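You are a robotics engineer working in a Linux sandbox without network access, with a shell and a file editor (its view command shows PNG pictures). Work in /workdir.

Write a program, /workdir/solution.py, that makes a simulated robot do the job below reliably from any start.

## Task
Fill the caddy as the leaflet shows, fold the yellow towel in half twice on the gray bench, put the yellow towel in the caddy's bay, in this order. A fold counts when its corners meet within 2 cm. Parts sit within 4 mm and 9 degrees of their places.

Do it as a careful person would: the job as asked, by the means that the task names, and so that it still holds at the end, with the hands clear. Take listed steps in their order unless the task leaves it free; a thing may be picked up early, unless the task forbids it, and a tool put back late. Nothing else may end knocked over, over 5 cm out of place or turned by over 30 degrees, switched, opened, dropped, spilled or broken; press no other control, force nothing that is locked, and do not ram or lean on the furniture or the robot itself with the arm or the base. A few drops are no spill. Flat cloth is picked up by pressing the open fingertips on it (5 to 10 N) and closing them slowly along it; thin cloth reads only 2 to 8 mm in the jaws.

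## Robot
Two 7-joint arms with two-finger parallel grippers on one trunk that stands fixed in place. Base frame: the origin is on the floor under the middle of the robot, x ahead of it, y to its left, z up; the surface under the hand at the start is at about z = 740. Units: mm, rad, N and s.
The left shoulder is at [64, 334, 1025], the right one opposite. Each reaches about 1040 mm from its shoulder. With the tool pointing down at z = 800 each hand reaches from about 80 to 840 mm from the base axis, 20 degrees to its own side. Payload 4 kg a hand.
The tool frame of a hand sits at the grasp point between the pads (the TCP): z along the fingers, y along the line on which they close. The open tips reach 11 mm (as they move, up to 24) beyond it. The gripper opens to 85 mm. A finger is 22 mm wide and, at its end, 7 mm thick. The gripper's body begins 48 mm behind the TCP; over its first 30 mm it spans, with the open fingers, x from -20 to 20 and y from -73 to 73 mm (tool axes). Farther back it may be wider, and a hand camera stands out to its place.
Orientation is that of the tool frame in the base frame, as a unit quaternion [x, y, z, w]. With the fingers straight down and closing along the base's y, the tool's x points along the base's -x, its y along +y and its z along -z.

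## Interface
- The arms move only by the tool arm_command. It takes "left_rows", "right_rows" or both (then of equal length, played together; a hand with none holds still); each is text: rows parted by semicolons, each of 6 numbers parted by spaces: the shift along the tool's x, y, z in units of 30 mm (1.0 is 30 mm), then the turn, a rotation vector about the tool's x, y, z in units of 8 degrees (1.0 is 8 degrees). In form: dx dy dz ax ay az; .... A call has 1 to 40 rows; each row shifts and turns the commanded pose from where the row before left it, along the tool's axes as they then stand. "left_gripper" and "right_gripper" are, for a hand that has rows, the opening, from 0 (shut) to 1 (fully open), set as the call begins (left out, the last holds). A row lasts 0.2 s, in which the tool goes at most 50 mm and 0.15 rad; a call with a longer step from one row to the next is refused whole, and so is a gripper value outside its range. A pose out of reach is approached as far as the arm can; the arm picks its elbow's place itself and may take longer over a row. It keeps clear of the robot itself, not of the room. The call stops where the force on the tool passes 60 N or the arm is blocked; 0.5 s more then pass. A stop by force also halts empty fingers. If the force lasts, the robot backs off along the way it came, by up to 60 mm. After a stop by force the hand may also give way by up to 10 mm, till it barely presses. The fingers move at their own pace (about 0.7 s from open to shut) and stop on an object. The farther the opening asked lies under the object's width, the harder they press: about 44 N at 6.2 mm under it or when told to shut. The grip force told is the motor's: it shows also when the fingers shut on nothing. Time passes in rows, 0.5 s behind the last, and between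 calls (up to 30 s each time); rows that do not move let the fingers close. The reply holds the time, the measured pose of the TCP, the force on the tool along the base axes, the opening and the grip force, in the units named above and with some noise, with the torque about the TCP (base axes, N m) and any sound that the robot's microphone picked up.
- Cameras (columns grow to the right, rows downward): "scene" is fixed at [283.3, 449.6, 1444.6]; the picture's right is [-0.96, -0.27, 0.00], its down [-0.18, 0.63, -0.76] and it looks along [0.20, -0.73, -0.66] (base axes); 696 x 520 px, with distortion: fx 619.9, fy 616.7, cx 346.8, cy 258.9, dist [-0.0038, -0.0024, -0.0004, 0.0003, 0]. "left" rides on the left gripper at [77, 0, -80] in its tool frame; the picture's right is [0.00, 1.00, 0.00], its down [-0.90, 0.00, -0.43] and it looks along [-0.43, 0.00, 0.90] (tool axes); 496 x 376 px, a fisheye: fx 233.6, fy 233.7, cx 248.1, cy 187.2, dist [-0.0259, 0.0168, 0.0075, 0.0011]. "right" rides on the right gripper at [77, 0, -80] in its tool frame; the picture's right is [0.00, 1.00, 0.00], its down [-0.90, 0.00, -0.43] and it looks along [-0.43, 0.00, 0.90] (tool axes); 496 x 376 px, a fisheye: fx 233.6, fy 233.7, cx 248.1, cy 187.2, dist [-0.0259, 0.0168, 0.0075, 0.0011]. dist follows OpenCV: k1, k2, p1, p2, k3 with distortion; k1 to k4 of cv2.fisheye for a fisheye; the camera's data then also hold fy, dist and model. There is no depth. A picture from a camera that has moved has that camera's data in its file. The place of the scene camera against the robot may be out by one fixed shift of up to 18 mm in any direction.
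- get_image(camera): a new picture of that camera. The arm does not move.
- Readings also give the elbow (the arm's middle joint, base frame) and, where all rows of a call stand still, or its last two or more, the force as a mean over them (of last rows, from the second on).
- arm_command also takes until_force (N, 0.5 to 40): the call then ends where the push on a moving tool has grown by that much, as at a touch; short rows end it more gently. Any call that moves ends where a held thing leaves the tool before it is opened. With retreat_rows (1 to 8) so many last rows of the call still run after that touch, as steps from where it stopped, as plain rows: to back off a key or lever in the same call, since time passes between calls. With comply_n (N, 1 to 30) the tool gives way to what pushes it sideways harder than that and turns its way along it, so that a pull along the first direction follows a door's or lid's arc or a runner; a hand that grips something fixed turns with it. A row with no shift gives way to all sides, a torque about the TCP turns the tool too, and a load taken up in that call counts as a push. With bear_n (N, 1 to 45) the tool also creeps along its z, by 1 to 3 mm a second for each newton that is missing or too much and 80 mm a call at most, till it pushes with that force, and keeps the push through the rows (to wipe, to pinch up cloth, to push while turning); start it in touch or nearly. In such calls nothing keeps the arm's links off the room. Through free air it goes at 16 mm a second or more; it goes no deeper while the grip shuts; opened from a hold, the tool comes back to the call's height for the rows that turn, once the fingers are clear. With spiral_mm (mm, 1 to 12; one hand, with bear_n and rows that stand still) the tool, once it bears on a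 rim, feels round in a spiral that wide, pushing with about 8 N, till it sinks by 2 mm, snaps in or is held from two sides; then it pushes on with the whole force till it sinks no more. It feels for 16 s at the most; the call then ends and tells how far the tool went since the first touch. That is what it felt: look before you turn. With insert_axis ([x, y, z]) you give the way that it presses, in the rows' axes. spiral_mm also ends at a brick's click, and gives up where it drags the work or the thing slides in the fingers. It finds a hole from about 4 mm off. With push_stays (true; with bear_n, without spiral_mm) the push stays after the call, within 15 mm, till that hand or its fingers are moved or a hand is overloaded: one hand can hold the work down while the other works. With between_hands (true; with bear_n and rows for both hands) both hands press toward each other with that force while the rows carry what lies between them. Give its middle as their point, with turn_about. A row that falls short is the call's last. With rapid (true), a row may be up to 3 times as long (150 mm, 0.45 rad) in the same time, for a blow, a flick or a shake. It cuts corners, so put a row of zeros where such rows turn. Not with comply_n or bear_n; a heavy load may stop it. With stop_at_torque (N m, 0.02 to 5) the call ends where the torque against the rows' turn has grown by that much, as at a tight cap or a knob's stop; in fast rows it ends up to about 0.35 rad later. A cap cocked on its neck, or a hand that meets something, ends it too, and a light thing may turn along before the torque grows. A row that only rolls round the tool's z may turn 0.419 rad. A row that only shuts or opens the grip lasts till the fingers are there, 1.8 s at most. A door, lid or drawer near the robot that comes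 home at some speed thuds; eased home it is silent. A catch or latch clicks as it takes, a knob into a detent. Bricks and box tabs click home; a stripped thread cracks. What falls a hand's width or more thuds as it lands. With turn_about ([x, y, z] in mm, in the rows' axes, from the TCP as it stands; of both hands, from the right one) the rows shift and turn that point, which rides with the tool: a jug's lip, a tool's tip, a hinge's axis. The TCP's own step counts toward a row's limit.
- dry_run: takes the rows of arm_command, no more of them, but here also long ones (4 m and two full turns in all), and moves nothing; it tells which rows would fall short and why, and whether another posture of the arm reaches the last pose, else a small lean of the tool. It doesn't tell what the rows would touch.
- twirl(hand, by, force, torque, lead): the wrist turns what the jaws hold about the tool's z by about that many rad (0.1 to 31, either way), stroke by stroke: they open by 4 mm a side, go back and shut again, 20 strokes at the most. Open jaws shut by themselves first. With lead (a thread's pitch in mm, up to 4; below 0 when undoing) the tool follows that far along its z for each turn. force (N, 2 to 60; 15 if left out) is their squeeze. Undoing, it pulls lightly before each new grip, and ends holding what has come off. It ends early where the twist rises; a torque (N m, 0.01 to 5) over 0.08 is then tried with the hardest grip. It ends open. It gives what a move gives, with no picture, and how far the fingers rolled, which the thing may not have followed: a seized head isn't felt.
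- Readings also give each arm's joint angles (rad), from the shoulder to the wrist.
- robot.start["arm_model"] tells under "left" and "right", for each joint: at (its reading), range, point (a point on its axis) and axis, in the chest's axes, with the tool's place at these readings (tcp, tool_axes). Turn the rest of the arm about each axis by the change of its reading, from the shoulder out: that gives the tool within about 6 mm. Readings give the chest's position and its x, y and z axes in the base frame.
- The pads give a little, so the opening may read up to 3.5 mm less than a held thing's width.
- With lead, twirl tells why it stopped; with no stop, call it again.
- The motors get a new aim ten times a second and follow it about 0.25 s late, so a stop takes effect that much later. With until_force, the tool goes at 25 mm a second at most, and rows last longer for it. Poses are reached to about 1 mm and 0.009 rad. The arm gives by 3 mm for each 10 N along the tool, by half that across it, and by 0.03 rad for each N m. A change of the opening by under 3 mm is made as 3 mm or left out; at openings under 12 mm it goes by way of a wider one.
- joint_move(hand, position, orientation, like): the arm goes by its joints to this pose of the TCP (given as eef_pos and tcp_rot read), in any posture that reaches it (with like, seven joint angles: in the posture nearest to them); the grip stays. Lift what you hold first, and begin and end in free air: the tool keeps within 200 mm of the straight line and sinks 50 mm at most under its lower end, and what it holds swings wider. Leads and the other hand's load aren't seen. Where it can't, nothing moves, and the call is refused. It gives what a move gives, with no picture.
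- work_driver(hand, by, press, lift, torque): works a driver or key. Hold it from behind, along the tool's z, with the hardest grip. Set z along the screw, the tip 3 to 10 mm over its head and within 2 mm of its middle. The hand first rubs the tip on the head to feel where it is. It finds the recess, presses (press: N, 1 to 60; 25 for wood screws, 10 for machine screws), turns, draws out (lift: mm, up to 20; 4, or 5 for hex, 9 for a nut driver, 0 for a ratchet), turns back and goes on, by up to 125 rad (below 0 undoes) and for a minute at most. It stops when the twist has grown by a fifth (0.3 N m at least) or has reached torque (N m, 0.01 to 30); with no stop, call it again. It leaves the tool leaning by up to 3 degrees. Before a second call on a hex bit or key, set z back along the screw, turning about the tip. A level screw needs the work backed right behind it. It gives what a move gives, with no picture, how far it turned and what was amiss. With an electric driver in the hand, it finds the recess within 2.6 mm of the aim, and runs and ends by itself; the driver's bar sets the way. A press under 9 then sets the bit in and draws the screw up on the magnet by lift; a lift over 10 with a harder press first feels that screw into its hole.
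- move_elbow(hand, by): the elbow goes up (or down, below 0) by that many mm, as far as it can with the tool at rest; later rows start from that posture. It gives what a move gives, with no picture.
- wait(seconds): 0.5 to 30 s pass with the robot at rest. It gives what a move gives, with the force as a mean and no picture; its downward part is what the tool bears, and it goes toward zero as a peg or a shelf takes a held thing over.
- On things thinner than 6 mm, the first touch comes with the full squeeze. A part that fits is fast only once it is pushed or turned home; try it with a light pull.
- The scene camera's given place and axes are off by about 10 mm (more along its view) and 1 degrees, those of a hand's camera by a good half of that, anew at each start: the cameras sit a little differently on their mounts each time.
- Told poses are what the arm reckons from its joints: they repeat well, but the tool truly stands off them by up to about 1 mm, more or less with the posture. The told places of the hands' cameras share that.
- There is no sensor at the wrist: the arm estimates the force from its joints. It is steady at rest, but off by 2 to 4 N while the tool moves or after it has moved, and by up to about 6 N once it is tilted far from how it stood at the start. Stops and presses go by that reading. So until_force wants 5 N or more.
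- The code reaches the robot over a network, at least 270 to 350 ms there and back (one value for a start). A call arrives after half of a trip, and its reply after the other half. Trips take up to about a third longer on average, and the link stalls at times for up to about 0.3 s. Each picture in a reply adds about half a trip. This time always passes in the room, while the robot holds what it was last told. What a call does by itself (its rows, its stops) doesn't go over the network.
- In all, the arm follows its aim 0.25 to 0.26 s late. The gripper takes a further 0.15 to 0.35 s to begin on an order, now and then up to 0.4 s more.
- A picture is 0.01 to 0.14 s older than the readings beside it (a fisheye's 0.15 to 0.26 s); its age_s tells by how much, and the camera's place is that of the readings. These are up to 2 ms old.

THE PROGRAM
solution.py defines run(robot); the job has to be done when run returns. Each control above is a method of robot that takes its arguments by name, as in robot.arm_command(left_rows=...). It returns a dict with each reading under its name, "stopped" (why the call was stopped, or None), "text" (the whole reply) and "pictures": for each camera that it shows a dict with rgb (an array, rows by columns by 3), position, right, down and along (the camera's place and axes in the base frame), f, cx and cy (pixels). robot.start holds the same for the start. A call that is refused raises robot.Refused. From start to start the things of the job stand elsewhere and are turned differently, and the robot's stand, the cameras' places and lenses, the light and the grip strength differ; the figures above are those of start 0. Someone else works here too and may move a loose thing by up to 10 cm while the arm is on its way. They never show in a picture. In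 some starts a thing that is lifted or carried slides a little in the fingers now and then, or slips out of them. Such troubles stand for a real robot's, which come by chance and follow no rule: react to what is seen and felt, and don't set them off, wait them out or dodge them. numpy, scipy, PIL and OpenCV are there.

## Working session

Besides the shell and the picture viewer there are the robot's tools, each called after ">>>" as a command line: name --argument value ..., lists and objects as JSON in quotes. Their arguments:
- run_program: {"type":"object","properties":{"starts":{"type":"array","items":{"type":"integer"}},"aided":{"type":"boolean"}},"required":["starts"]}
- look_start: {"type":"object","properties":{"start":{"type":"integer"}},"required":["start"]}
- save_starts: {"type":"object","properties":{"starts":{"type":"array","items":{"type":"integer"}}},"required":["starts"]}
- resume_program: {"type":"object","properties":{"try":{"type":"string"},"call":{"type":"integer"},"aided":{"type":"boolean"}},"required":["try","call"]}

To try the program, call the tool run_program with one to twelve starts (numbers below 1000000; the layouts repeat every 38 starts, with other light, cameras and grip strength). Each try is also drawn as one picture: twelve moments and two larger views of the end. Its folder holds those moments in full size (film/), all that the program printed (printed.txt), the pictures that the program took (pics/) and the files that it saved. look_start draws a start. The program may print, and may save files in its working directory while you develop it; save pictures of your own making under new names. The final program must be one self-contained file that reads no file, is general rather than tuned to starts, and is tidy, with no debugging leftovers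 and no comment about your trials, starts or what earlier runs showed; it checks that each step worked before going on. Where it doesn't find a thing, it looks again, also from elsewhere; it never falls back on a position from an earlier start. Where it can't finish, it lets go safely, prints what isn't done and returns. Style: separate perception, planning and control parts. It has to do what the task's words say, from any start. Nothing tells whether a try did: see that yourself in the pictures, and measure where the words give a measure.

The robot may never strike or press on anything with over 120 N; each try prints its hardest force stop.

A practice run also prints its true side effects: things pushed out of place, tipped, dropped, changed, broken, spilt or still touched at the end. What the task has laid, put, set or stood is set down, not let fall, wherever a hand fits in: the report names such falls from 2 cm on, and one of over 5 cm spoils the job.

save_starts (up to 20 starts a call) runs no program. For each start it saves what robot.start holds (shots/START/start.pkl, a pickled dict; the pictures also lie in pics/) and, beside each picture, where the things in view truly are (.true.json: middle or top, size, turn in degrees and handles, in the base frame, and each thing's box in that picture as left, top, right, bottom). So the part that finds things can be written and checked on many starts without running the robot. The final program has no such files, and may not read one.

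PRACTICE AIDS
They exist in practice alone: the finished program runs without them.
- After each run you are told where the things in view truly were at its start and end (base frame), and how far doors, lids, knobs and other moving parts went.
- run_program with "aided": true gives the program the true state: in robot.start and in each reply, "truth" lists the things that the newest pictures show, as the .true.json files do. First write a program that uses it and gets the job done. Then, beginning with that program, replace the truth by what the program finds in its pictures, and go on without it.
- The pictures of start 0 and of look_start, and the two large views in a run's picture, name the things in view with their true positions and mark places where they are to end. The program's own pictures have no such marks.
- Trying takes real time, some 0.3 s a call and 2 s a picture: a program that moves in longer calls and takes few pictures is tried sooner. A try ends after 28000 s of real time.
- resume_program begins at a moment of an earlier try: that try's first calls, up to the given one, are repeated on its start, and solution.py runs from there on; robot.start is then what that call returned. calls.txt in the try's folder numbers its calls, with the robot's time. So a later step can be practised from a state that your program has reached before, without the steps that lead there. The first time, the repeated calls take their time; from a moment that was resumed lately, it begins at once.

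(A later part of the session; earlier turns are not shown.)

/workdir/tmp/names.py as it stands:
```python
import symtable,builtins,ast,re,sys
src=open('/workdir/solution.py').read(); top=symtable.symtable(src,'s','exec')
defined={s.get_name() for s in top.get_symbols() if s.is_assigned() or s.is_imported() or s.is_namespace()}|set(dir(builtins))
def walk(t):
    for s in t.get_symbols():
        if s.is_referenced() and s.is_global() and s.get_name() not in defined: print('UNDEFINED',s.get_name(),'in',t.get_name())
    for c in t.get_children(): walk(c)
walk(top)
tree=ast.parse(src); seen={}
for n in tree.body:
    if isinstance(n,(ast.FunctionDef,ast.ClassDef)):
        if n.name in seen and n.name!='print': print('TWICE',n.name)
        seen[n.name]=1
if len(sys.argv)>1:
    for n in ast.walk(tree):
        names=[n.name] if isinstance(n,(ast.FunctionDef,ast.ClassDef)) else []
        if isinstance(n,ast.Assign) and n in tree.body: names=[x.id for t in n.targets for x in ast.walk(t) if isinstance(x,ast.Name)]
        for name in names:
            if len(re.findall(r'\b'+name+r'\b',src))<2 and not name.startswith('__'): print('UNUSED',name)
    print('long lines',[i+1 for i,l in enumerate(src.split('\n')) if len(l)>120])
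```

View /workdir/tmp/m.png

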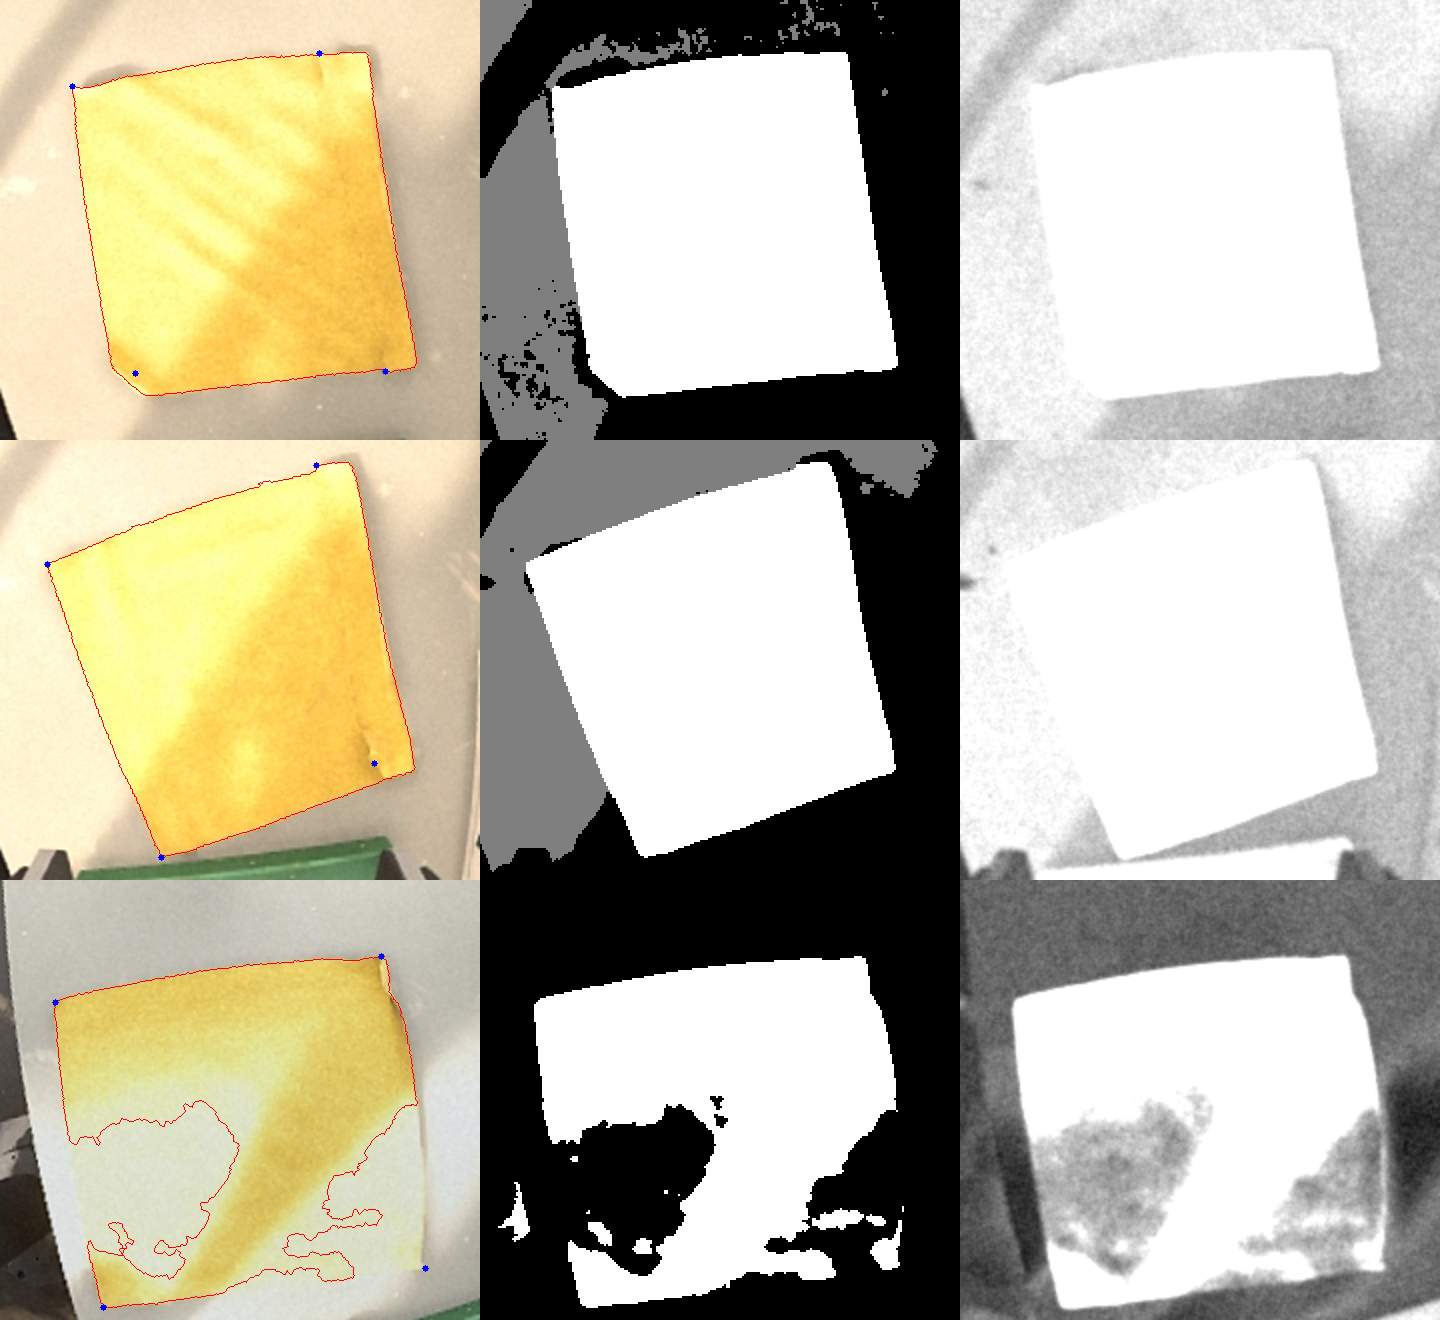

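```bash
cd /workdir; wc -l src/*; cat src/46_fold*
```

```text
    11 src/00_head.py
   110 src/10_geom.py
   150 src/15_models.py
   179 src/20_view.py
   235 src/22_furniture.py
   293 src/24_parts.py
   190 src/26_scene.py
   169 src/28_towel.py
   106 src/30_kin.py
    98 src/32_room.py
   195 src/34_grips.py
   225 src/36_cloth.py
   158 src/40_arm.py
   124 src/42_survey.py
   181 src/44_pack.py
   349 src/46_fold.py
    33 src/50_job.py
    39 src/90_dev.py
  2845 total
# ============================================================================
# Control: folding the towel and stowing it
# ============================================================================

class Folder:
    """Opens the towel out, folds it and lays it in the bay; each step is chosen from a new look at it."""

    def __init__(self, rig, scene):
        self.rig, self.scene = rig, scene
        self.arms = self.left, self.right = rig.left, rig.right
        self.place = scene.caddy.apply(vec(40, 230, 0))  # where the towel is expected
        self.sheet = TOWEL  # its length and width, the way round that it last lay flat
        self.folds = 0
        self.openings = 0   # how often it has been opened out
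        self.layings = 0    # how often it may still be laid anew before it is opened out again
        self.crease_inset = 14  # how far behind the last crease the leading finger sets down to pick it up

    @property
    def site(self):
        return Site(self.scene)

    def fold_and_stow(self):
        troubles = 0
        for _ in range(40):
            try:
                if troubles > 1:
                    troubles = 0
                    self.fetch()
                elif self.advance():
                    return
                troubles = 0
            except (Trouble, self.rig.robot.Refused) as trouble:
                print(f"towel: {trouble}")
                troubles += 1
                self.let_go()
        raise Trouble("the towel could not be folded and laid in the bay")

    def advance(self):
        """Look at the towel and take the step that it calls for; True once it lies folded in the bay."""
        self.rest(self.left)
        if self.folds == 2:
            watch_caddy(self.right, self.scene)
        outline = self.look(self.place, (400, 330, 270)[self.folds], (3, 5, 10)[self.folds])
        panel, spread = outline.panel(10), outline.area / np.prod(TOWEL)
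        hem = best_hem(outline, {arm.side: arm.reach for arm in self.arms})
        if self.folds == 2 and lies_in_bay(outline, self.scene.caddy):
            return True
        while self.folds and not self.is_neat(panel, self.folds):
            self.folds -= 1
        if caddy_gaps(outline.border, self.scene.caddy).min() < 0:
            self.fetch()
        elif self.folds == 2:
            self.stow(panel)
        elif self.folds == 1:
            self.fold_strip(panel)
        elif self.is_neat(panel, 0):
            self.fold_sheet(panel)
        elif self.layings > 0 and spread > 0.42 and hem.flaw < 70:
            self.layings -= 1 if spread > 0.6 else 2
            self.lay_anew(hem)
        else:
            self.open_out(outline)
        return False

    def is_neat(self, panel, folds):
        return misfit(panel, self.sheet, folds) < 1 + 0.1 * max(self.openings - 2, 0)

    def clear_caddy(self):
        """Take the towel away if it lies on the caddy or close by it."""
        if caddy_gaps(self.look(self.place, 380, 15).border, self.scene.caddy).min() < 20:
            self.fetch()

    # ---- the steps

    def fetch(self):
        """Take the towel from wherever it lies and draw it out on the site."""
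        arm, site = self.right, self.site
        self.rest(self.left)
        self.folds = self.layings = 0
        outline = self.look(self.place, 380, 15)
        self.lift_heap(arm, outline, heap_tip(outline, self.scene))
        self.lay({arm: Hold(facing=70)}, trailing(site.at(75, 220), site.at(330, 60)), 40)
        self.place = site.at(200, 140)

    def open_out(self, outline):
        """Get two opposite corners in hand, then two neighbouring ones, and lay the towel flat by these."""
        site = self.site
        self.place = site.at(200, 170)
        self.openings += 1
        holds = self.pair(min(self.take_opposite_corners(outline) + 50, 385) / 2, -90)
        self.convey(holds, [Station(site.at(100, 170, 310))] + laying(Station(site.at(290, 200, 12)), 200)[6:])
        self.release([self.right], 40)
        triangle = self.look(site.at(130, 200), 270, 3, whole=False)
        edge, half = pair_pinch(self.fingertips(self.left), triangle.farthest_along(165))
        self.pinch({self.right: Hold(14 - half, 90)}, edge.moved(11, lean=2), FOLD_PINCH)
        self.lay_flat({self.left: Hold(half - 7, 90, 20), self.right: Hold(7 - half, 90)}, edge, 250)
        self.layings = 3

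    def take_opposite_corners(self, outline):
        """Hang the towel from one hand and catch its lowest corner with the other, by turns; tells the last length."""
        tip, top = heap_tip(outline, self.scene), self.site.overhead
        holder = self.left if tip[1] > self.site.at(0, 170)[1] else self.right
        self.rest(self.rig.other(holder))
        self.lift_heap(holder, outline, tip)
        length = self.catch_lowest(self.rig.other(holder))
        for turn in range(4):
            sure = turn > 0 or self.openings == 1
            holder = self.hand_over(holder, length)
            length = self.catch_lowest(self.rig.other(holder))
            if sure and length > 0.68 * np.hypot(*TOWEL):
                middle = top - length / 2 * UP
                self.convey({arm: level_hold(arm.side, length / 2 - 20) for arm in self.arms},
                            wheeling(middle, at_height(middle, 1120), (90 * SIDES[holder.side], 0)), 40)
                return length
        raise Trouble("no two opposite corners were found")

    def lift_heap(self, arm, outline, tip):
        station, hold = tip_pinch(outline, tip, 28, 20)
        self.pinch({arm: hold}, station, FOLD_PINCH)
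        self.convey({arm: Hold()}, [Station(station.point + 380 * UP)], 40)

    def catch_lowest(self, arm):
        """Grip the lowest tip of the towel that hangs from the other hand; tells how far below that hand it was."""
        holder, hold, top = self.rig.other(arm), level_hold(arm.side), self.site.overhead
        ahead, aside = heading(hold.facing + 180), heading(hold.facing + 90)
        for turn, depth, bite in ((0, 25, 2), (-25, 32, 10), (18, 36, 19)):
            self.convey({holder: level_hold(holder.side)}, [Station(top, turn * SIDES[holder.side])], 40, 4)
            views, stand = [], top - 170 * ahead
            for offset in (0, 85, -85):
                length = hanging_length(views[0], top) if views else 350
                station = Station(stand + offset * aside + (42 - length) * UP)
                arm.go(hold.pose(arm.reach, station), Relief(self.scene), FULL_OPENING)
                views.append(arm.look())
            tip = hanging_tip(views, top, bite)
            if tip is None or tip[2] > top[2] - 190:
                continue
            way = tip + (stand - tip) @ ahead * ahead, tip - 65 * ahead, tip + depth * ahead
            level, before, there = (hold.pose(arm.reach, Station(point)) for point in way)
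            arm.move(level, before, there, step=30)
            arm.set_opening(0)
            self.squeeze([arm])
            if self.has_cloth(arm):
                return distance(top, arm.pose.apply(FINGERTIPS))
            arm.move(before, opening=FULL_OPENING)
        raise Trouble("its lowest corner could not be caught")

    def hand_over(self, holder, length):
        """Bring the lower hand to the top, and let the towel hang from it alone; tells that hand."""
        sign, top, half = SIDES[holder.side], self.site.overhead, min(length / 2 - 25, 150)
        self.convey({arm: level_hold(arm.side, half) for arm in self.arms},
                    wheeling(top - length / 2 * UP, top + rot_x(-58 * sign) @ vec(0, sign * half, 0),
                             (90 * sign, -58 * sign)), 40)
        holder.set_opening(FULL_OPENING)
        holder.move(holder.aim.backed(55), settle=0)
        return self.rig.other(holder)

    def pair(self, half, right_facing=90):
        return {self.left: Hold(half, 90), self.right: Hold(-half, right_facing)}

    def lay_anew(self, hem):
        """Take a spread towel by the ends of a side, hang it and lay it flat."""
        holds = {arm: hem.holds[arm.side] for arm in self.arms}
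        self.pinch(holds, hem.station, FOLD_PINCH)
        self.lay_flat(holds, hem.station, 228)

    def lay_flat(self, holds, start, length):
        """Hang the towel by the ends of a hem and lay it in the near right corner of the site."""
        self.convey(holds, turning(start, Station(self.site.at(100, 170, 335)), 0.3), 35, 0)
        half = self.tauten()
        holds = {arm: replace(hold, aside=SIDES[arm.side] * half) for arm, hold in holds.items()}
        self.place = self.site.at(180, 22 + half)
        self.lay(holds, laying(Station(self.site.at(302, 22 + half, 12), 0, -25), length, 25), 16)

    def tauten(self):
        """Draw the hands apart until the cloth between them is taut; tells half their distance."""
        room = max(TOWEL) - 12 - distance(*map(self.fingertips, self.arms))
        self.rig.move({arm: [arm.aim.shifted(SIDES[arm.side] * room / 2 * heading(90))] for arm in self.arms},
                      2, until_force=6)
        return distance(*map(self.fingertips, self.arms)) / 2 - 2

    def fold_sheet(self, panel):
        """Lift the towel by the middles of two sides, so that it hangs double, and lay it along the site."""
        self.sheet = sheet_size(panel)
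        start, half = middle_pinch(panel)
        start = start.moved((self.sheet[0] - 2 - panel.lengths.mean()) / 2)
        holds = {self.left: Hold(half - 13, 90), self.right: Hold(13 - half, 90)}
        self.pinch(holds, start, FOLD_PINCH)
        self.lay_doubled(holds, start, Station(self.site.at(228, 68, 8), -62, -30), self.sheet[0] / 2 - 20)

    def fold_strip(self, panel):
        """Do the same with the halved towel, whose crease lies on the right."""
        start, half = middle_pinch(panel)
        holds = {self.left: Hold(half - 26, 90, -2.5), self.right: Hold(9 - half, -90, -8)}
        opening = FOLD_PINCH
        self.pinch(holds, start, opening, 10)
        if self.left.width < FOUR_LAYERS:
            self.smooth(self.arms, opening)
            opening = WIDE_PINCH
            self.pinch(holds, start, opening, 10)
        self.lay_doubled(holds, start, Station(self.site.at(205, 115, 8), 0, -30), (self.sheet[1] - opening) / 2)

    def stow(self, panel):
        """Pinch all layers by the last crease, draw the towel into the bay and smooth the pleat out again."""
        arm, sweep = self.right, 2 - WIDE_PINCH / 2
        lead = panel.lengths.mean() / 2 - self.crease_inset - WIDE_PINCH / 2 + sweep
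        holds, start = {arm: Hold(0, 90)}, Station(panel.middle, panel.direction).moved(lead)
        self.pinch(holds, start.moved(-sweep), WIDE_PINCH, 10, sweep)
        stations = [start.moved(up=14)]
        if arm.width < EIGHT_LAYERS and self.crease_inset > 0:
            self.crease_inset = -4
        else:
            self.place, stations = self.scene.caddy.apply(BAY_MIDDLE), stowing(start, self.scene.caddy, lead)
        self.unpleat(holds, stations)

    def unpleat(self, holds, stations):
        """Take the pinched towel through stations, and draw its pleat out flat with the leading fingertip."""
        arm, last = self.right, stations[-1]
        self.convey(holds, stations + [last.moved(lean=-15)], 13)
        self.press({arm: arm.aim.shifted(-16 * UP)}, 6)
        arm.hold_still(1, WIDE_PINCH, bear_n=6)
        self.rig.play({arm: between(arm.aim, arm.aim.shifted(35 * heading(last.direction)), 7)}, bear_n=6)
        arm.shift(80 * UP, step=20, settle=0)

    # ---- looking and handling

    def look(self, point, height, thickness, whole=True):
        """The towel's outline, seen from over a point and, if need be, from elsewhere too."""
        arm, views = self.right, []
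        elsewhere = [self.site.at(200, 200), self.scene.caddy.p, self.site.at(100, 0), self.site.at(300, 100)]
        for _ in range(6):
            arm.go(overlook(arm.reach, at_height(point, BENCH_Z + height)), Relief(self.scene), FULL_OPENING)
            views.append(arm.look())
            outline = find_towel(views, self.scene, thickness)
            if outline is None and elsewhere:
                point, height = elsewhere.pop(0), 400
            elif outline is not None and whole and len(outline.cut) and len(views) < 4:
                point = (outline.cut.mean(axis=0) + outline.middle) / 2
            elif outline is not None:
                self.place = outline.middle
                return outline
        raise Trouble("the towel was not found")

    def rest(self, arm):
        pose = rest_pose(arm.reach, self.site, arm.side)
        if not arm.is_at(pose):
            arm.go(pose, Relief(self.scene))

    @staticmethod
    def fingertips(arm):
        return at_height(arm.pose.apply(FINGERTIPS), BENCH_Z)

    @staticmethod
    def has_cloth(arm):
        return 0.3 < arm.width < 16

    def pinch(self, holds, station, opening, force=7, sweep=0.0):
        """Pinch the cloth at a station; a hand that misses it tries again with its fingers wider apart."""
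        for arm in sorted(holds, key=lambda arm: arm is self.left):
            arm.go(holds[arm].pose(arm.reach, station.moved(up=75), opening), Relief(self.scene), opening)
        empty = list(holds)
        for width in np.maximum(opening, (0, 44, WIDE_PINCH)):
            self.gather({arm: holds[arm].pressing(arm.reach, station, width) for arm in empty},
                        width, force, sweep * heading(station.direction))
            empty = [arm for arm in empty if not self.has_cloth(arm)]
            if not empty:
                self.rig.move({arm: [arm.aim.shifted(14 * UP)] for arm in holds}, settle=0)
                return
        self.release([arm for arm in self.arms if arm in holds or self.has_cloth(arm)], opening)
        raise Trouble("the fingers did not catch it")

    def gather(self, poses, opening, force, sweep):
        """Press the open fingertips on the cloth and close them along it, shifting by `sweep` meanwhile."""
        self.rig.move({arm: [pose.shifted(45 * UP)] for arm, pose in poses.items()}, 30, opening, 0)
        self.press(poses, force)
        rows = round(opening / 4.4) if sweep.any() else 1
        self.rig.play({arm: between(arm.aim, arm.aim.shifted(sweep), rows) for arm in poses}, 0, bear_n=force)
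        for arm in poses:
            if arm.width > (5.5, 5.5, 10)[self.folds]:
                self.unjam(arm)
        self.squeeze(list(poses))

    def press(self, poses, force):
        """Lower hands toward poses until they touch, and on until they bear with a force."""
        self.rig.move({arm: [pose] for arm, pose in poses.items()}, until_force=force + 3)
        self.rig.play({arm: [arm.aim] * 6 for arm in poses}, settle=0, bear_n=force)

    def smooth(self, arms, opening):
        """Draw a pleat out flat by pressing the fingertips down and opening them along the cloth, then rise."""
        self.press({arm: arm.aim.shifted(-14 * UP) for arm in arms}, 7)
        self.rig.play({arm: [arm.aim] for arm in arms}, opening, 0, bear_n=7)
        self.rig.move({arm: [arm.aim.shifted(80 * UP)] for arm in arms}, 20, settle=0)

    @staticmethod
    def unjam(arm):
        """Tip over a pleat that stands crosswise between the pads and holds them apart."""
        upright = arm.aim
        tipped = upright.turned(rot_vector(0.24 * upright.R[:, 0]), upright.apply(FINGERTIPS)).shifted(3 * UP)
        arm.move(tipped, opening=18)
        arm.set_opening(0)
        arm.move(upright, settle=0)

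    def squeeze(self, arms):
        """Ease and shut the fingers again where the cloth has yielded and left them without force."""
        for _ in range(2):
            slack = {arm: [arm.aim] for arm in arms if arm.grip_force < 10}
            for opening in (4.5, 0) if slack else ():
                self.rig.play(slack, opening, 0)

    def convey(self, holds, stations, step=28.0, settle=1):
        """Take held cloth through stations."""
        paths = {arm: [hold.pose(arm.reach, station) for station in stations] for arm, hold in holds.items()}
        stopped = self.rig.move(paths, step, settle=settle)
        if stopped or not all(arm.is_at(path[-1]) for arm, path in paths.items()):
            raise Trouble(f"the hands did not get it to its place: {stopped or 'out of reach'}")
        if not all(self.has_cloth(arm) for arm in holds):
            raise Trouble("it slipped from the fingers")

    def lay(self, holds, stations, opening):
        self.convey(holds, stations)
        self.release(list(holds), opening)

    def lay_doubled(self, holds, start, last, length):
        """Lift the cloth until it hangs double and so long, let it come to rest, and lay it up to the last station."""
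        stations = laying(last, length, trail=25)
        self.folds, self.layings = self.folds + 1, 0
        self.place = at_height(last.moved(-length / 2).point, BENCH_Z)
        self.lay(holds, turning(start, stations[0], 0) + stations, 16)

    def release(self, arms, opening):
        """Open the fingers, draw them out of the cloth and rise."""
        self.rig.play({arm: [arm.aim] for arm in arms}, opening, 0)
        paths = {}
        for arm in arms:
            clear = arm.pose.backed(35).apply(FINGERTIPS)
            paths[arm] = [leaned(arm.reach, point, arm.pose.R, FINGERTIPS) for point in (clear, clear + 60 * UP)]
        self.rig.move(paths, 15, settle=0)

    def let_go(self):
        """Open the fingers and withdraw, after laying on the site whatever hangs from them."""
        holder = next(filter(self.has_cloth, self.arms), None)
        for arm in self.arms:
            if arm is not holder and not arm.is_at(rest_pose(arm.reach, self.site, arm.side)):
                self.release([arm], 60)
                self.rest(arm)
        if holder:
            self.place = self.site.at(170, 150)
            height = np.clip(holder.pose.p[2] - BENCH_Z, 150, 330)
            self.lay({holder: Hold(facing=45)}, [Station(self.site.at(110, 170, height)),
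                                                 Station(self.site.at(260, 130, 25))], 60)
```

```bash
cd /workdir; cat src/28_towel*
```

```text
# ============================================================================
# Perception: the towel
# ============================================================================

class Outline:
    """The towel's border as seen from above, as points round it."""

    def __init__(self, border, cut):
        self.border = border
        self.cut = cut  # the points at which it runs out of sight
        moments = cv2.moments(np.float32(border[:, :2]))
        self.area = moments["m00"]
        self.middle = vec(moments["m10"] / self.area, moments["m01"] / self.area, BENCH_Z)

    def farthest_along(self, direction):
        return self.border[(self.border @ heading(direction)).argmax()]

    def index(self, point):
        return np.linalg.norm(self.border - point, axis=1).argmin()

    def stretch(self, start, end):
        """The border's points from one of them to another, the shorter way round."""
        first, last = sorted((self.index(start), self.index(end)))
        return min(self.border[first:last + 1], np.vstack([self.border[last:], self.border[:first + 1]]), key=len)

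    def inward(self, point):
        """The direction into the cloth from a point on the border."""
        around = np.roll(self.border, 25 - self.index(point), axis=0)[:51]
        chord = around[-12:].mean(axis=0) - around[:12].mean(axis=0)
        return bearing(chord) + 90

    def side(self, frame, half):
        """The straight line, as a point and its outward normal, along the side at x = half[0] of a frame."""
        x, y, _ = frame.local(self.border).T
        on_side = (x > 0) & (np.abs(y) < half[1] - 16)
        slope, offset = least_squares(lambda line: np.polyval(line, y[on_side]) - x[on_side], [0, half[0]],
                                      loss="soft_l1").x
        return frame.apply(vec(offset, 0, 0)), frame.R @ unit(vec(1, -slope, 0))

    def panel(self, direction):
        """The four-sided figure that fits the border, facing about in a direction."""
        centre, size, turn = cv2.minAreaRect(np.float32(self.border[:, :2]))
        first = round(wrap(direction - turn) / 90)
        sides = [self.side(Pose([*centre, BENCH_Z], rot_z(turn + 90 * k)), np.roll(size, k) / 2)
                 for k in range(first, first + 4)]
        corners = [np.linalg.solve([n, m, UP], [n @ p, m @ q, BENCH_Z])
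                   for (p, n), (q, m) in zip(sides, sides[1:] + sides[:1])]
        beyond = np.array([(self.border - p) @ n for p, n in sides[1:] + sides[:1]])
        strays = np.where(beyond == beyond.max(axis=0), np.abs(beyond), 0).max(axis=1)
        blunts = [distance(corner, self.border[self.index(corner)]) for corner in corners]
        return Panel(np.array(corners), strays, np.array(blunts))


@dataclass
class Panel:
    """Cloth that lies as a rectangle, more or less."""
    corners: np.ndarray  # far left, near left, near right, far right
    strays: np.ndarray   # how far the border leaves the side that follows each corner
    blunts: np.ndarray   # how far the cloth falls short of each corner

    @property
    def middle(self):
        return self.corners.mean(axis=0)

    @property
    def direction(self):
        return bearing(self.corners[0] - self.corners[1] + self.corners[3] - self.corners[2])

    @property
    def lengths(self):
        """The lengths of its left and right sides."""
        return vec(distance(*self.corners[:2]), distance(*self.corners[2:]))

    @property
    def widths(self):
        """The lengths of its far and near sides."""
        return vec(distance(*self.corners[::3]), distance(*self.corners[1:3]))


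def is_yellow(view, depth):
    """Mask of the pixels that are at least so deep a yellow."""
    red, blue, _ = cv2.split(view.tone)
    return (blue < -depth) & (red > -0.16) & (red < 0.44)


def is_towel(view, scene):
    """1 on the pixels that show the towel, 0 on those where glare may have bleached it, -1 on the others."""
    _, green, blue = cv2.split(cv2.GaussianBlur(view.rgb, (0, 0), 0.7))
    bench = (view.fit("bench") > 3) & (view.clear > 0)
    tint = green - blue - (np.median((green - blue)[bench]) if bench.any() else 25)
    sure = is_yellow(view, 0.22) | (is_yellow(view, 0) & (green > 215) & (tint > 19))
    others = scene.lookalikes(view, "bamboo") | view.cover(scene.part_shapes(), 3)
    return np.select([others, sure, (green > 232) & (tint > -6)], [-1, 1, 0], -1)


def largest_contour(mask):
    """The cells (column, row) round the largest patch of a mask."""
    contours = cv2.findContours(mask, cv2.RETR_EXTERNAL, cv2.CHAIN_APPROX_NONE)[0]
    return max(contours, key=cv2.contourArea, default=np.zeros((1, 1, 2), np.int32))[:, 0]


def snapped(contour, yellowness):
    """The cells (column, row) of a contour, each moved across it to where the yellow begins."""
    along = unit(np.roll(contour, -4, axis=0) - np.roll(contour, 4, axis=0))
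    inward, offsets = along[:, ::-1] * (1, -1), np.arange(-3, 3.1, 0.5)
    profiles = sample(yellowness, contour[:, None] + inward[:, None] * offsets[:, None])
    slope = np.gradient(cv2.GaussianBlur(profiles, (5, 5), 1.2), axis=1)
    return contour + inward * peak_offsets(slope, offsets, slope.argmax(axis=1))[0][:, None]


def find_towel(views, scene, height):
    """The outline of the towel, taken to lie this high over the bench, or None."""
    x0, _, y0, y1 = scene.bench
    grid, level = Grid(x0 - 5, x0 + 620, y0 + 350, y1 + 5, 1.5), BENCH_Z + height
    votes = grid.blend(views, [is_towel(view, scene) for view in views], level)
    green, blue = (grid.blend(views, [view.rgb[..., k] for view in views], level) for k in (1, 2))
    unseen = grid.blend(views, [1.0] * len(views), level) < 0.5
    seeds = np.int32(np.select([votes > 0.5, unseen | (votes < -0.5)], [2, 1], 0))
    edges = cv2.GaussianBlur(cv2.merge([green, blue, 2 * (green - blue)]), (0, 0), 1)
    cloth = np.uint8(cv2.watershed(np.uint8(np.clip(edges, 0, 255)), seeds) == 2)
    cloth = cv2.morphologyEx(cv2.morphologyEx(cloth, cv2.MORPH_OPEN, disc(1)), cv2.MORPH_CLOSE, disc(3))
    hull = np.zeros_like(cloth)
    fill_hull(hull, largest_contour(cloth), 1)
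    contour = largest_contour(cloth | (hull & (votes > -0.5) & (green > 244)))
    if cv2.contourArea(contour) * grid.step ** 2 < 4000:
        return None
    cells = snapped(contour, green - blue)
    border = np.c_[grid.origin + grid.step * cells[:, ::-1], np.full(len(cells), BENCH_Z)]
    return Outline(border, border[cv2.dilate(np.uint8(unseen), disc(3))[contour[:, 1], contour[:, 0]] > 0])


def silhouette(view):
    """Mask of the towel against the room, whose wood is redder; a thin tip may be little yellower than the wall."""
    red, blue, _ = cv2.split(view.tone)
    lemon, lit = -blue - 2 * red, cv2.GaussianBlur(view.rgb[..., 0], (0, 0), 0.7)
    sure = np.uint8(is_yellow(view, 0.22) & (lemon > 0.06) & (lit > 55))
    near, around = (cv2.dilate(sure, disc(radius)) > 0 for radius in (16, 30))
    wall = np.median(blue[around & ~near]) if sure.any() else 0.0
    pale = near & is_yellow(view, np.clip(0.09 - wall, 0.05, 0.22)) & (lemon > -0.03) & (lit > 32)
    return cv2.fillPoly(np.zeros_like(red), [largest_contour(cv2.dilate(np.uint8(pale), disc(1)))], 1)


def hanging_length(view, top):
    """About how far the towel hangs down from a point."""
    x, y, z = view.rays(np.argwhere(silhouette(view))[:, ::-1]).T
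    offset = top - view.camera.p
    return np.clip(offset[2] - (z / np.hypot(x, y)).min() * np.hypot(*offset[:2]), 200, 400)


def hanging_tip(views, top, bite):
    """The point `bite` into the lowest tip of the towel that hangs from a point, or None.

    The towel is what is left of the space there after each view has carved away what it shows empty;
    a true tip, unlike an edge of that leftover, looks pointed in every view.
    """
    points = top + np.moveaxis(np.mgrid[-128:129:4, -128:129:4, -420:-130:3], 0, -1).reshape(65, -1, 3)
    votes = pointed = 0
    for view in views:
        mask, pixels = silhouette(view), view.project(points)
        votes = votes + sample((4 * mask - 3) * view.clear, pixels)
        pointed = pointed + sample(np.maximum(1 - 2 * cv2.GaussianBlur(mask, (0, 0), 6), 0), pixels) / len(views)
    towel = points[votes > 1.5]
    if len(towel) < 300:
        return None
    tip = towel[(150 * pointed[votes > 1.5] - towel[:, 2]).argmax()]
    around = towel[np.linalg.norm(towel - tip, axis=1) < 26]
    return tip + bite * unit(around.mean(axis=0) + 4 * UP - tip)
```

```bash
cd /workdir; cat src/36_cloth*; cat src/50_job*; cat build.sh
```

```text
# ============================================================================
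# Planning: handling the towel
# ============================================================================

FINGERTIPS = vec(0, 0, fingertip_reach(0))
# After no, one and two folds: by how much a side may be too long, too short or bent, and a corner blunt.
TOLERANCES = ((8, 10, 9, 10), (5.5, 10, 7.5, 10), (9, 18, 11, 14))
RUN_UP = 125.0  # hanging cloth first grazes the bench this far, so that its hem trails and does not tuck under
HEM_INSET = 36.0  # a pleat this far from a hem flattens again by the hem's weight
FOLD_PINCH, WIDE_PINCH = 42.0, 80.0
FOUR_LAYERS, EIGHT_LAYERS = 3.0, 3.8  # the least that they read in the jaws


class Site:
    """The free part of the bench left of the caddy; places on it count from its near right corner."""

    def __init__(self, scene):
        front, _, _, left = scene.bench
        x, y = CADDY_HALF
        caddy = scene.caddy.apply(box_corners(-x, x, -y, y, 0, 0))[:, 1].max()
        self.corner = vec(max(front, 280), max(caddy + 45, min(-60, left - 490)), BENCH_Z)

    def at(self, ahead, aside, height=0.0):
        return self.corner + (ahead, aside, height)

    @property
    def overhead(self):
        """Where a hand holds the towel up so that it hangs clear of everything."""
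        return vec(520, self.corner[1] + 120, 1395)


@dataclass(frozen=True)
class Station:
    """A point on the way of held cloth, and the way it faces there."""
    point: np.ndarray
    direction: float = 0.0
    lean: float = 0.0  # how far the fingers lean that way
    bank: float = 0.0  # how steeply the line from the right hand to the left one rises

    def moved(self, ahead=0.0, up=0.0, lean=None):
        point = self.point + ahead * heading(self.direction) + up * UP
        return Station(point, self.direction, self.lean if lean is None else lean)


@dataclass(frozen=True)
class Hold:
    """How a hand stands to a station: how far to its left, with its camera on which side, and leaning toward that."""
    aside: float = 0.0
    facing: float = 0.0
    splay: float = 0.0

    def pose(self, reach, station, opening=0.0, slack=0.14, evenness=0.7):
        R = rot_z(station.direction) @ rot_y(-station.lean) @ hand_down(self.facing, self.splay)
        point = station.point + rot_z(station.direction) @ rot_x(station.bank) @ vec(0, self.aside, 0)
        return leaned(reach, point, R, fingertip_reach(opening) * UP, slack, evenness)

    def pressing(self, reach, station, opening):
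        """The pose in which both open fingertips are about to bear on the cloth."""
        return self.pose(reach, station.moved(up=8), opening, 0.05, 5)


def leaned(reach, point, R, offset, slack=0.14, evenness=0.7):
    """A tool pose that has its point `offset` at a point, with axes R or tilted as little as the arm needs.

    A tilt that lifts one finger above the other counts `evenness` times as much as one that does not.
    """
    angles = np.radians(np.arange(-60, 61, 3))
    tilts = np.array(list(itertools.product(angles, angles)))
    closing = unit(at_height(R[:, 1], 0))
    axes = Rotation.from_rotvec(tilts @ [np.cross(closing, UP), closing]).as_matrix() @ R
    places = point - axes @ offset
    lack = np.maximum(slack - reach.slack(*reach.joints(places, axes)), 0)
    best = (np.hypot(evenness * tilts[:, 0], tilts[:, 1]) + 14 * lack).argmin()
    return Pose(places[best], axes[best])


def overlook(reach, camera):
    """A pose of the right hand from which its camera looks down from a place."""
    return leaned(reach, camera, hand_down(80, 10), CAMERA_AT, 0.2)


def rest_pose(reach, site, side):
    """Where a hand waits while the other works on the site."""
    station = Station(site.at(120, 500, 250), 60) if side == "left" else Station(site.at(100, -230, 300), -20)
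    return Hold().pose(reach, station)


def level_hold(side, half=0.0):
    """The hold of a hand that reaches in from its own side with level fingers, its camera underneath."""
    return Hold(SIDES[side] * half, 105 * SIDES[side], -85)


def tip_pinch(outline, tip, inset, facing):
    """The station and hold that pinch a tip of the cloth, with the camera about on the side `facing`."""
    inward = outline.inward(tip)
    return Station(tip + inset * heading(inward), inward), Hold(facing=90 if wrap(facing - inward) > 0 else -90)


def pair_pinch(left, right):
    """The station between two points, facing across the line through them, and half their distance."""
    return Station((left + right) / 2, wrap(bearing(left - right) - 90)), distance(left, right) / 2


def middle_pinch(panel):
    """The station in the middle of a panel, facing along it, and half its width there."""
    return Station(panel.middle, panel.direction), panel.widths.mean() / 2


@dataclass
class Hem:
    """A side of a spread towel: how little it looks like a true edge, and how to take it."""
    flaw: float
    station: Station
    holds: dict


def hems(outline):
    """Its near and its right side, each between the tips that stick out farthest toward its ends."""
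    for ends, facing, doubt in (((135, -140), 90, 0), ((-140, -45), -90, 8)):
        tips = [outline.farthest_along(direction) for direction in ends]
        edge, half = pair_pinch(*tips)
        bend = np.abs((outline.stretch(*tips) - edge.point) @ heading(edge.direction)).max()
        flaw = np.abs(np.subtract(TOWEL, 2 * half + 3)).min() + bend + doubt
        holds = {side: Hold(sign * (half - 12), facing) for side, sign in SIDES.items()}
        yield Hem(flaw, edge.moved(HEM_INSET), holds)


def best_hem(outline, reaches):
    """The soundest side that both hands can take with their fingers well upright."""
    def cost(hem):
        poses = [hem.holds[side].pose(reach, hem.station) for side, reach in reaches.items()]
        return hem.flaw + 1.5 * max(180 - tilt_of(pose) for pose in poses)

    return min(hems(outline), key=cost)


def caddy_gaps(points, caddy):
    """How far points lie outside the caddy; below 0 inside it."""
    local = np.abs(caddy.local(points)[:, :2]) - CADDY_HALF
    return np.where(local.max(axis=1) > 0, np.linalg.norm(np.maximum(local, 0), axis=1), local.max(axis=1))


def lies_in_bay(outline, caddy):
    x, y, _ = caddy.local(outline.border).T
    inside = x.min() > INSERT_END - 8 and x.max() < CADDY_HALF[0] + 2 and np.abs(y).max() < CADDY_HALF[1] + 2
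    return inside and 0.19 < outline.area / np.prod(TOWEL) < 0.3


def heap_tip(outline, scene):
    """A point that sticks out of a heap, away from the caddy's walls and the bench's edge, and toward the right arm."""
    room = np.minimum(np.abs(caddy_gaps(outline.border, scene.caddy)), outline.border[:, 0] - scene.bench[0] + 35)
    out = outline.border - outline.middle
    score = np.linalg.norm(out, axis=1) + 0.3 * out @ heading(200) + 4 * np.minimum(room, 50)
    return outline.border[score.argmax()]


def trailing(start, end):
    """Stations that hang cloth from one hand over a point, then draw it out along the bench toward another."""
    direction = bearing(end - start)
    last = Station(end, direction).moved(up=15)
    return [Station(start, direction).moved(up=450), last.moved(-25, 10), last]


def wheeling(start, end, banks):
    """Stations that wheel two hands round each other, while their middle goes from one point to another."""
    count = int(abs(banks[1] - banks[0]) / 20) + 2
    return [Station(point, bank=bank) for point, bank in zip(np.linspace(start, end, count), np.linspace(*banks, count))][1:]


def laying(last, length, spare=0.0, trail=0.0):
    """Stations that lay hanging cloth of a length, or up to `spare` more, flat on the bench up to the last one.

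    It first hangs still for a moment, from fingers that lean back by `trail`.
    """
    first = last.moved(-length - spare - RUN_UP, length + spare + 18, -trail)
    return [*[first.moved(up=15)] * 6, first, last.moved(-length, length - 38, -trail),
            last.moved(-length / 2, length / 2 - 25, (last.lean - trail) / 2), last.moved(-25, 3), last]


def turning(start, end, early):
    """Stations that lift cloth at one station and turn it on its way to another; the share `early` while it rises."""
    turn = wrap(end.direction - start.direction)
    shares = np.linspace(early, 1, int(abs(turn) / 30) + 2)[:-1]
    first = at_height(start.point, end.point[2])
    return [start.moved(up=40, lean=0),
            *(Station(first + (end.point - first) * s, start.direction + turn * s) for s in shares), end]


def stowing(start, caddy, lead):
    """Stations that turn the folded towel on the bench and draw it over the caddy's left wall into the bay.

    The fingers hold it `lead` ahead of its middle.
    """
    def in_caddy(x, y, z, direction, lean=0.0):
        return Station(caddy.apply(vec(x, y, z)), caddy.yaw + direction, lean)

    entry = in_caddy(25, 225, 22, -72)
    turn = wrap(entry.direction - start.direction)
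    first, last = (station.moved(-lead - 30).point for station in (start, entry))
    swing = [Station(at_height(first + (last - first) * s, entry.point[2]), start.direction + turn * s ** 1.5)
             .moved(lead + 30) for s in np.linspace(0, 1, 6)]
    x = BAY_MIDDLE[0]
    return swing + [in_caddy(x - 20, 195, 55, -76), in_caddy(x, 125, 60, -86), in_caddy(x, 70, 55, -90),
                    in_caddy(x, 5 - lead, 34, -90, 15), in_caddy(x, -lead, 16, -90, 15)]


def sheet_size(panel):
    """The towel's length and width, the way round that it lies."""
    return TOWEL if panel.widths.mean() < np.mean(TOWEL) else TOWEL[::-1]


def misfit(panel, sheet, folds):
    """How far a panel is from a sheet folded so many times, turned a quarter each time; up to 1 it is neat.

    A side that is too long shows layers that do not meet; one that is a little short may only be puffed up.
    An unfolded sheet has the hem by which it was laid turned back; that falls open when it is lifted.
    """
    longer, shorter, stray, blunt = TOLERANCES[folds]
    length, width = (sheet_size(panel), (sheet[1], sheet[0] / 2), (sheet[1] / 2, sheet[0] / 2))[folds]
    if folds == 0:
        length = np.clip(panel.lengths, length - 1.4 * HEM_INSET, length - HEM_INSET)
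    excess = np.r_[panel.lengths - length, panel.widths - width]
    return max(excess.max() / longer, -excess.min() / shorter, panel.strays.max() / stray, panel.blunts.max() / blunt)


# ============================================================================
# The job
# ============================================================================

def run(robot):
    rig = Rig(robot)
    undone = ["filling the caddy", "folding the towel and laying it in the bay"]
    try:
        scene, views = survey(rig)
        folder = Folder(rig, scene)
        folder.clear_caddy()
        find_parts(rig.right, scene, views)
        Packer(rig.right, scene).fill()
        undone.pop(0)
        folder.fold_and_stow()
        undone.pop(0)
    except (Trouble, robot.Refused) as trouble:
        print(f"Not done: {' and '.join(undone)} ({trouble}).")
    withdraw(rig)
    if not undone:
        print("Done: the caddy is filled and the folded towel lies in its bay.")


def withdraw(rig):
    """Leave both hands empty and clear of everything."""
    for arm in (rig.left, rig.right):
        try:
            if arm.holds():
                arm.move(arm.pose.at_height(BENCH_Z), until_force=8)
                arm.set_opening(min(arm.width + 16, FULL_OPENING))
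            rise_and_park(arm)
        except (Trouble, rig.robot.Refused) as trouble:
            print(f"The {arm.side} arm is not parked: {trouble}.")
#!/bin/bash
# build.sh [experiment...]: concatenate the sources into solution.py
cd /workdir
if [ -n "$1" ]; then cat $(ls src/[0-8]*.py) src/90_dev.py $(for e in "$@"; do echo exp/$e.py; done) > solution.py; else cat $(ls src/[0-8]*.py) > solution.py; fi
python3 -m py_compile solution.py && wc -l solution.py
python3 tmp/names.py
```

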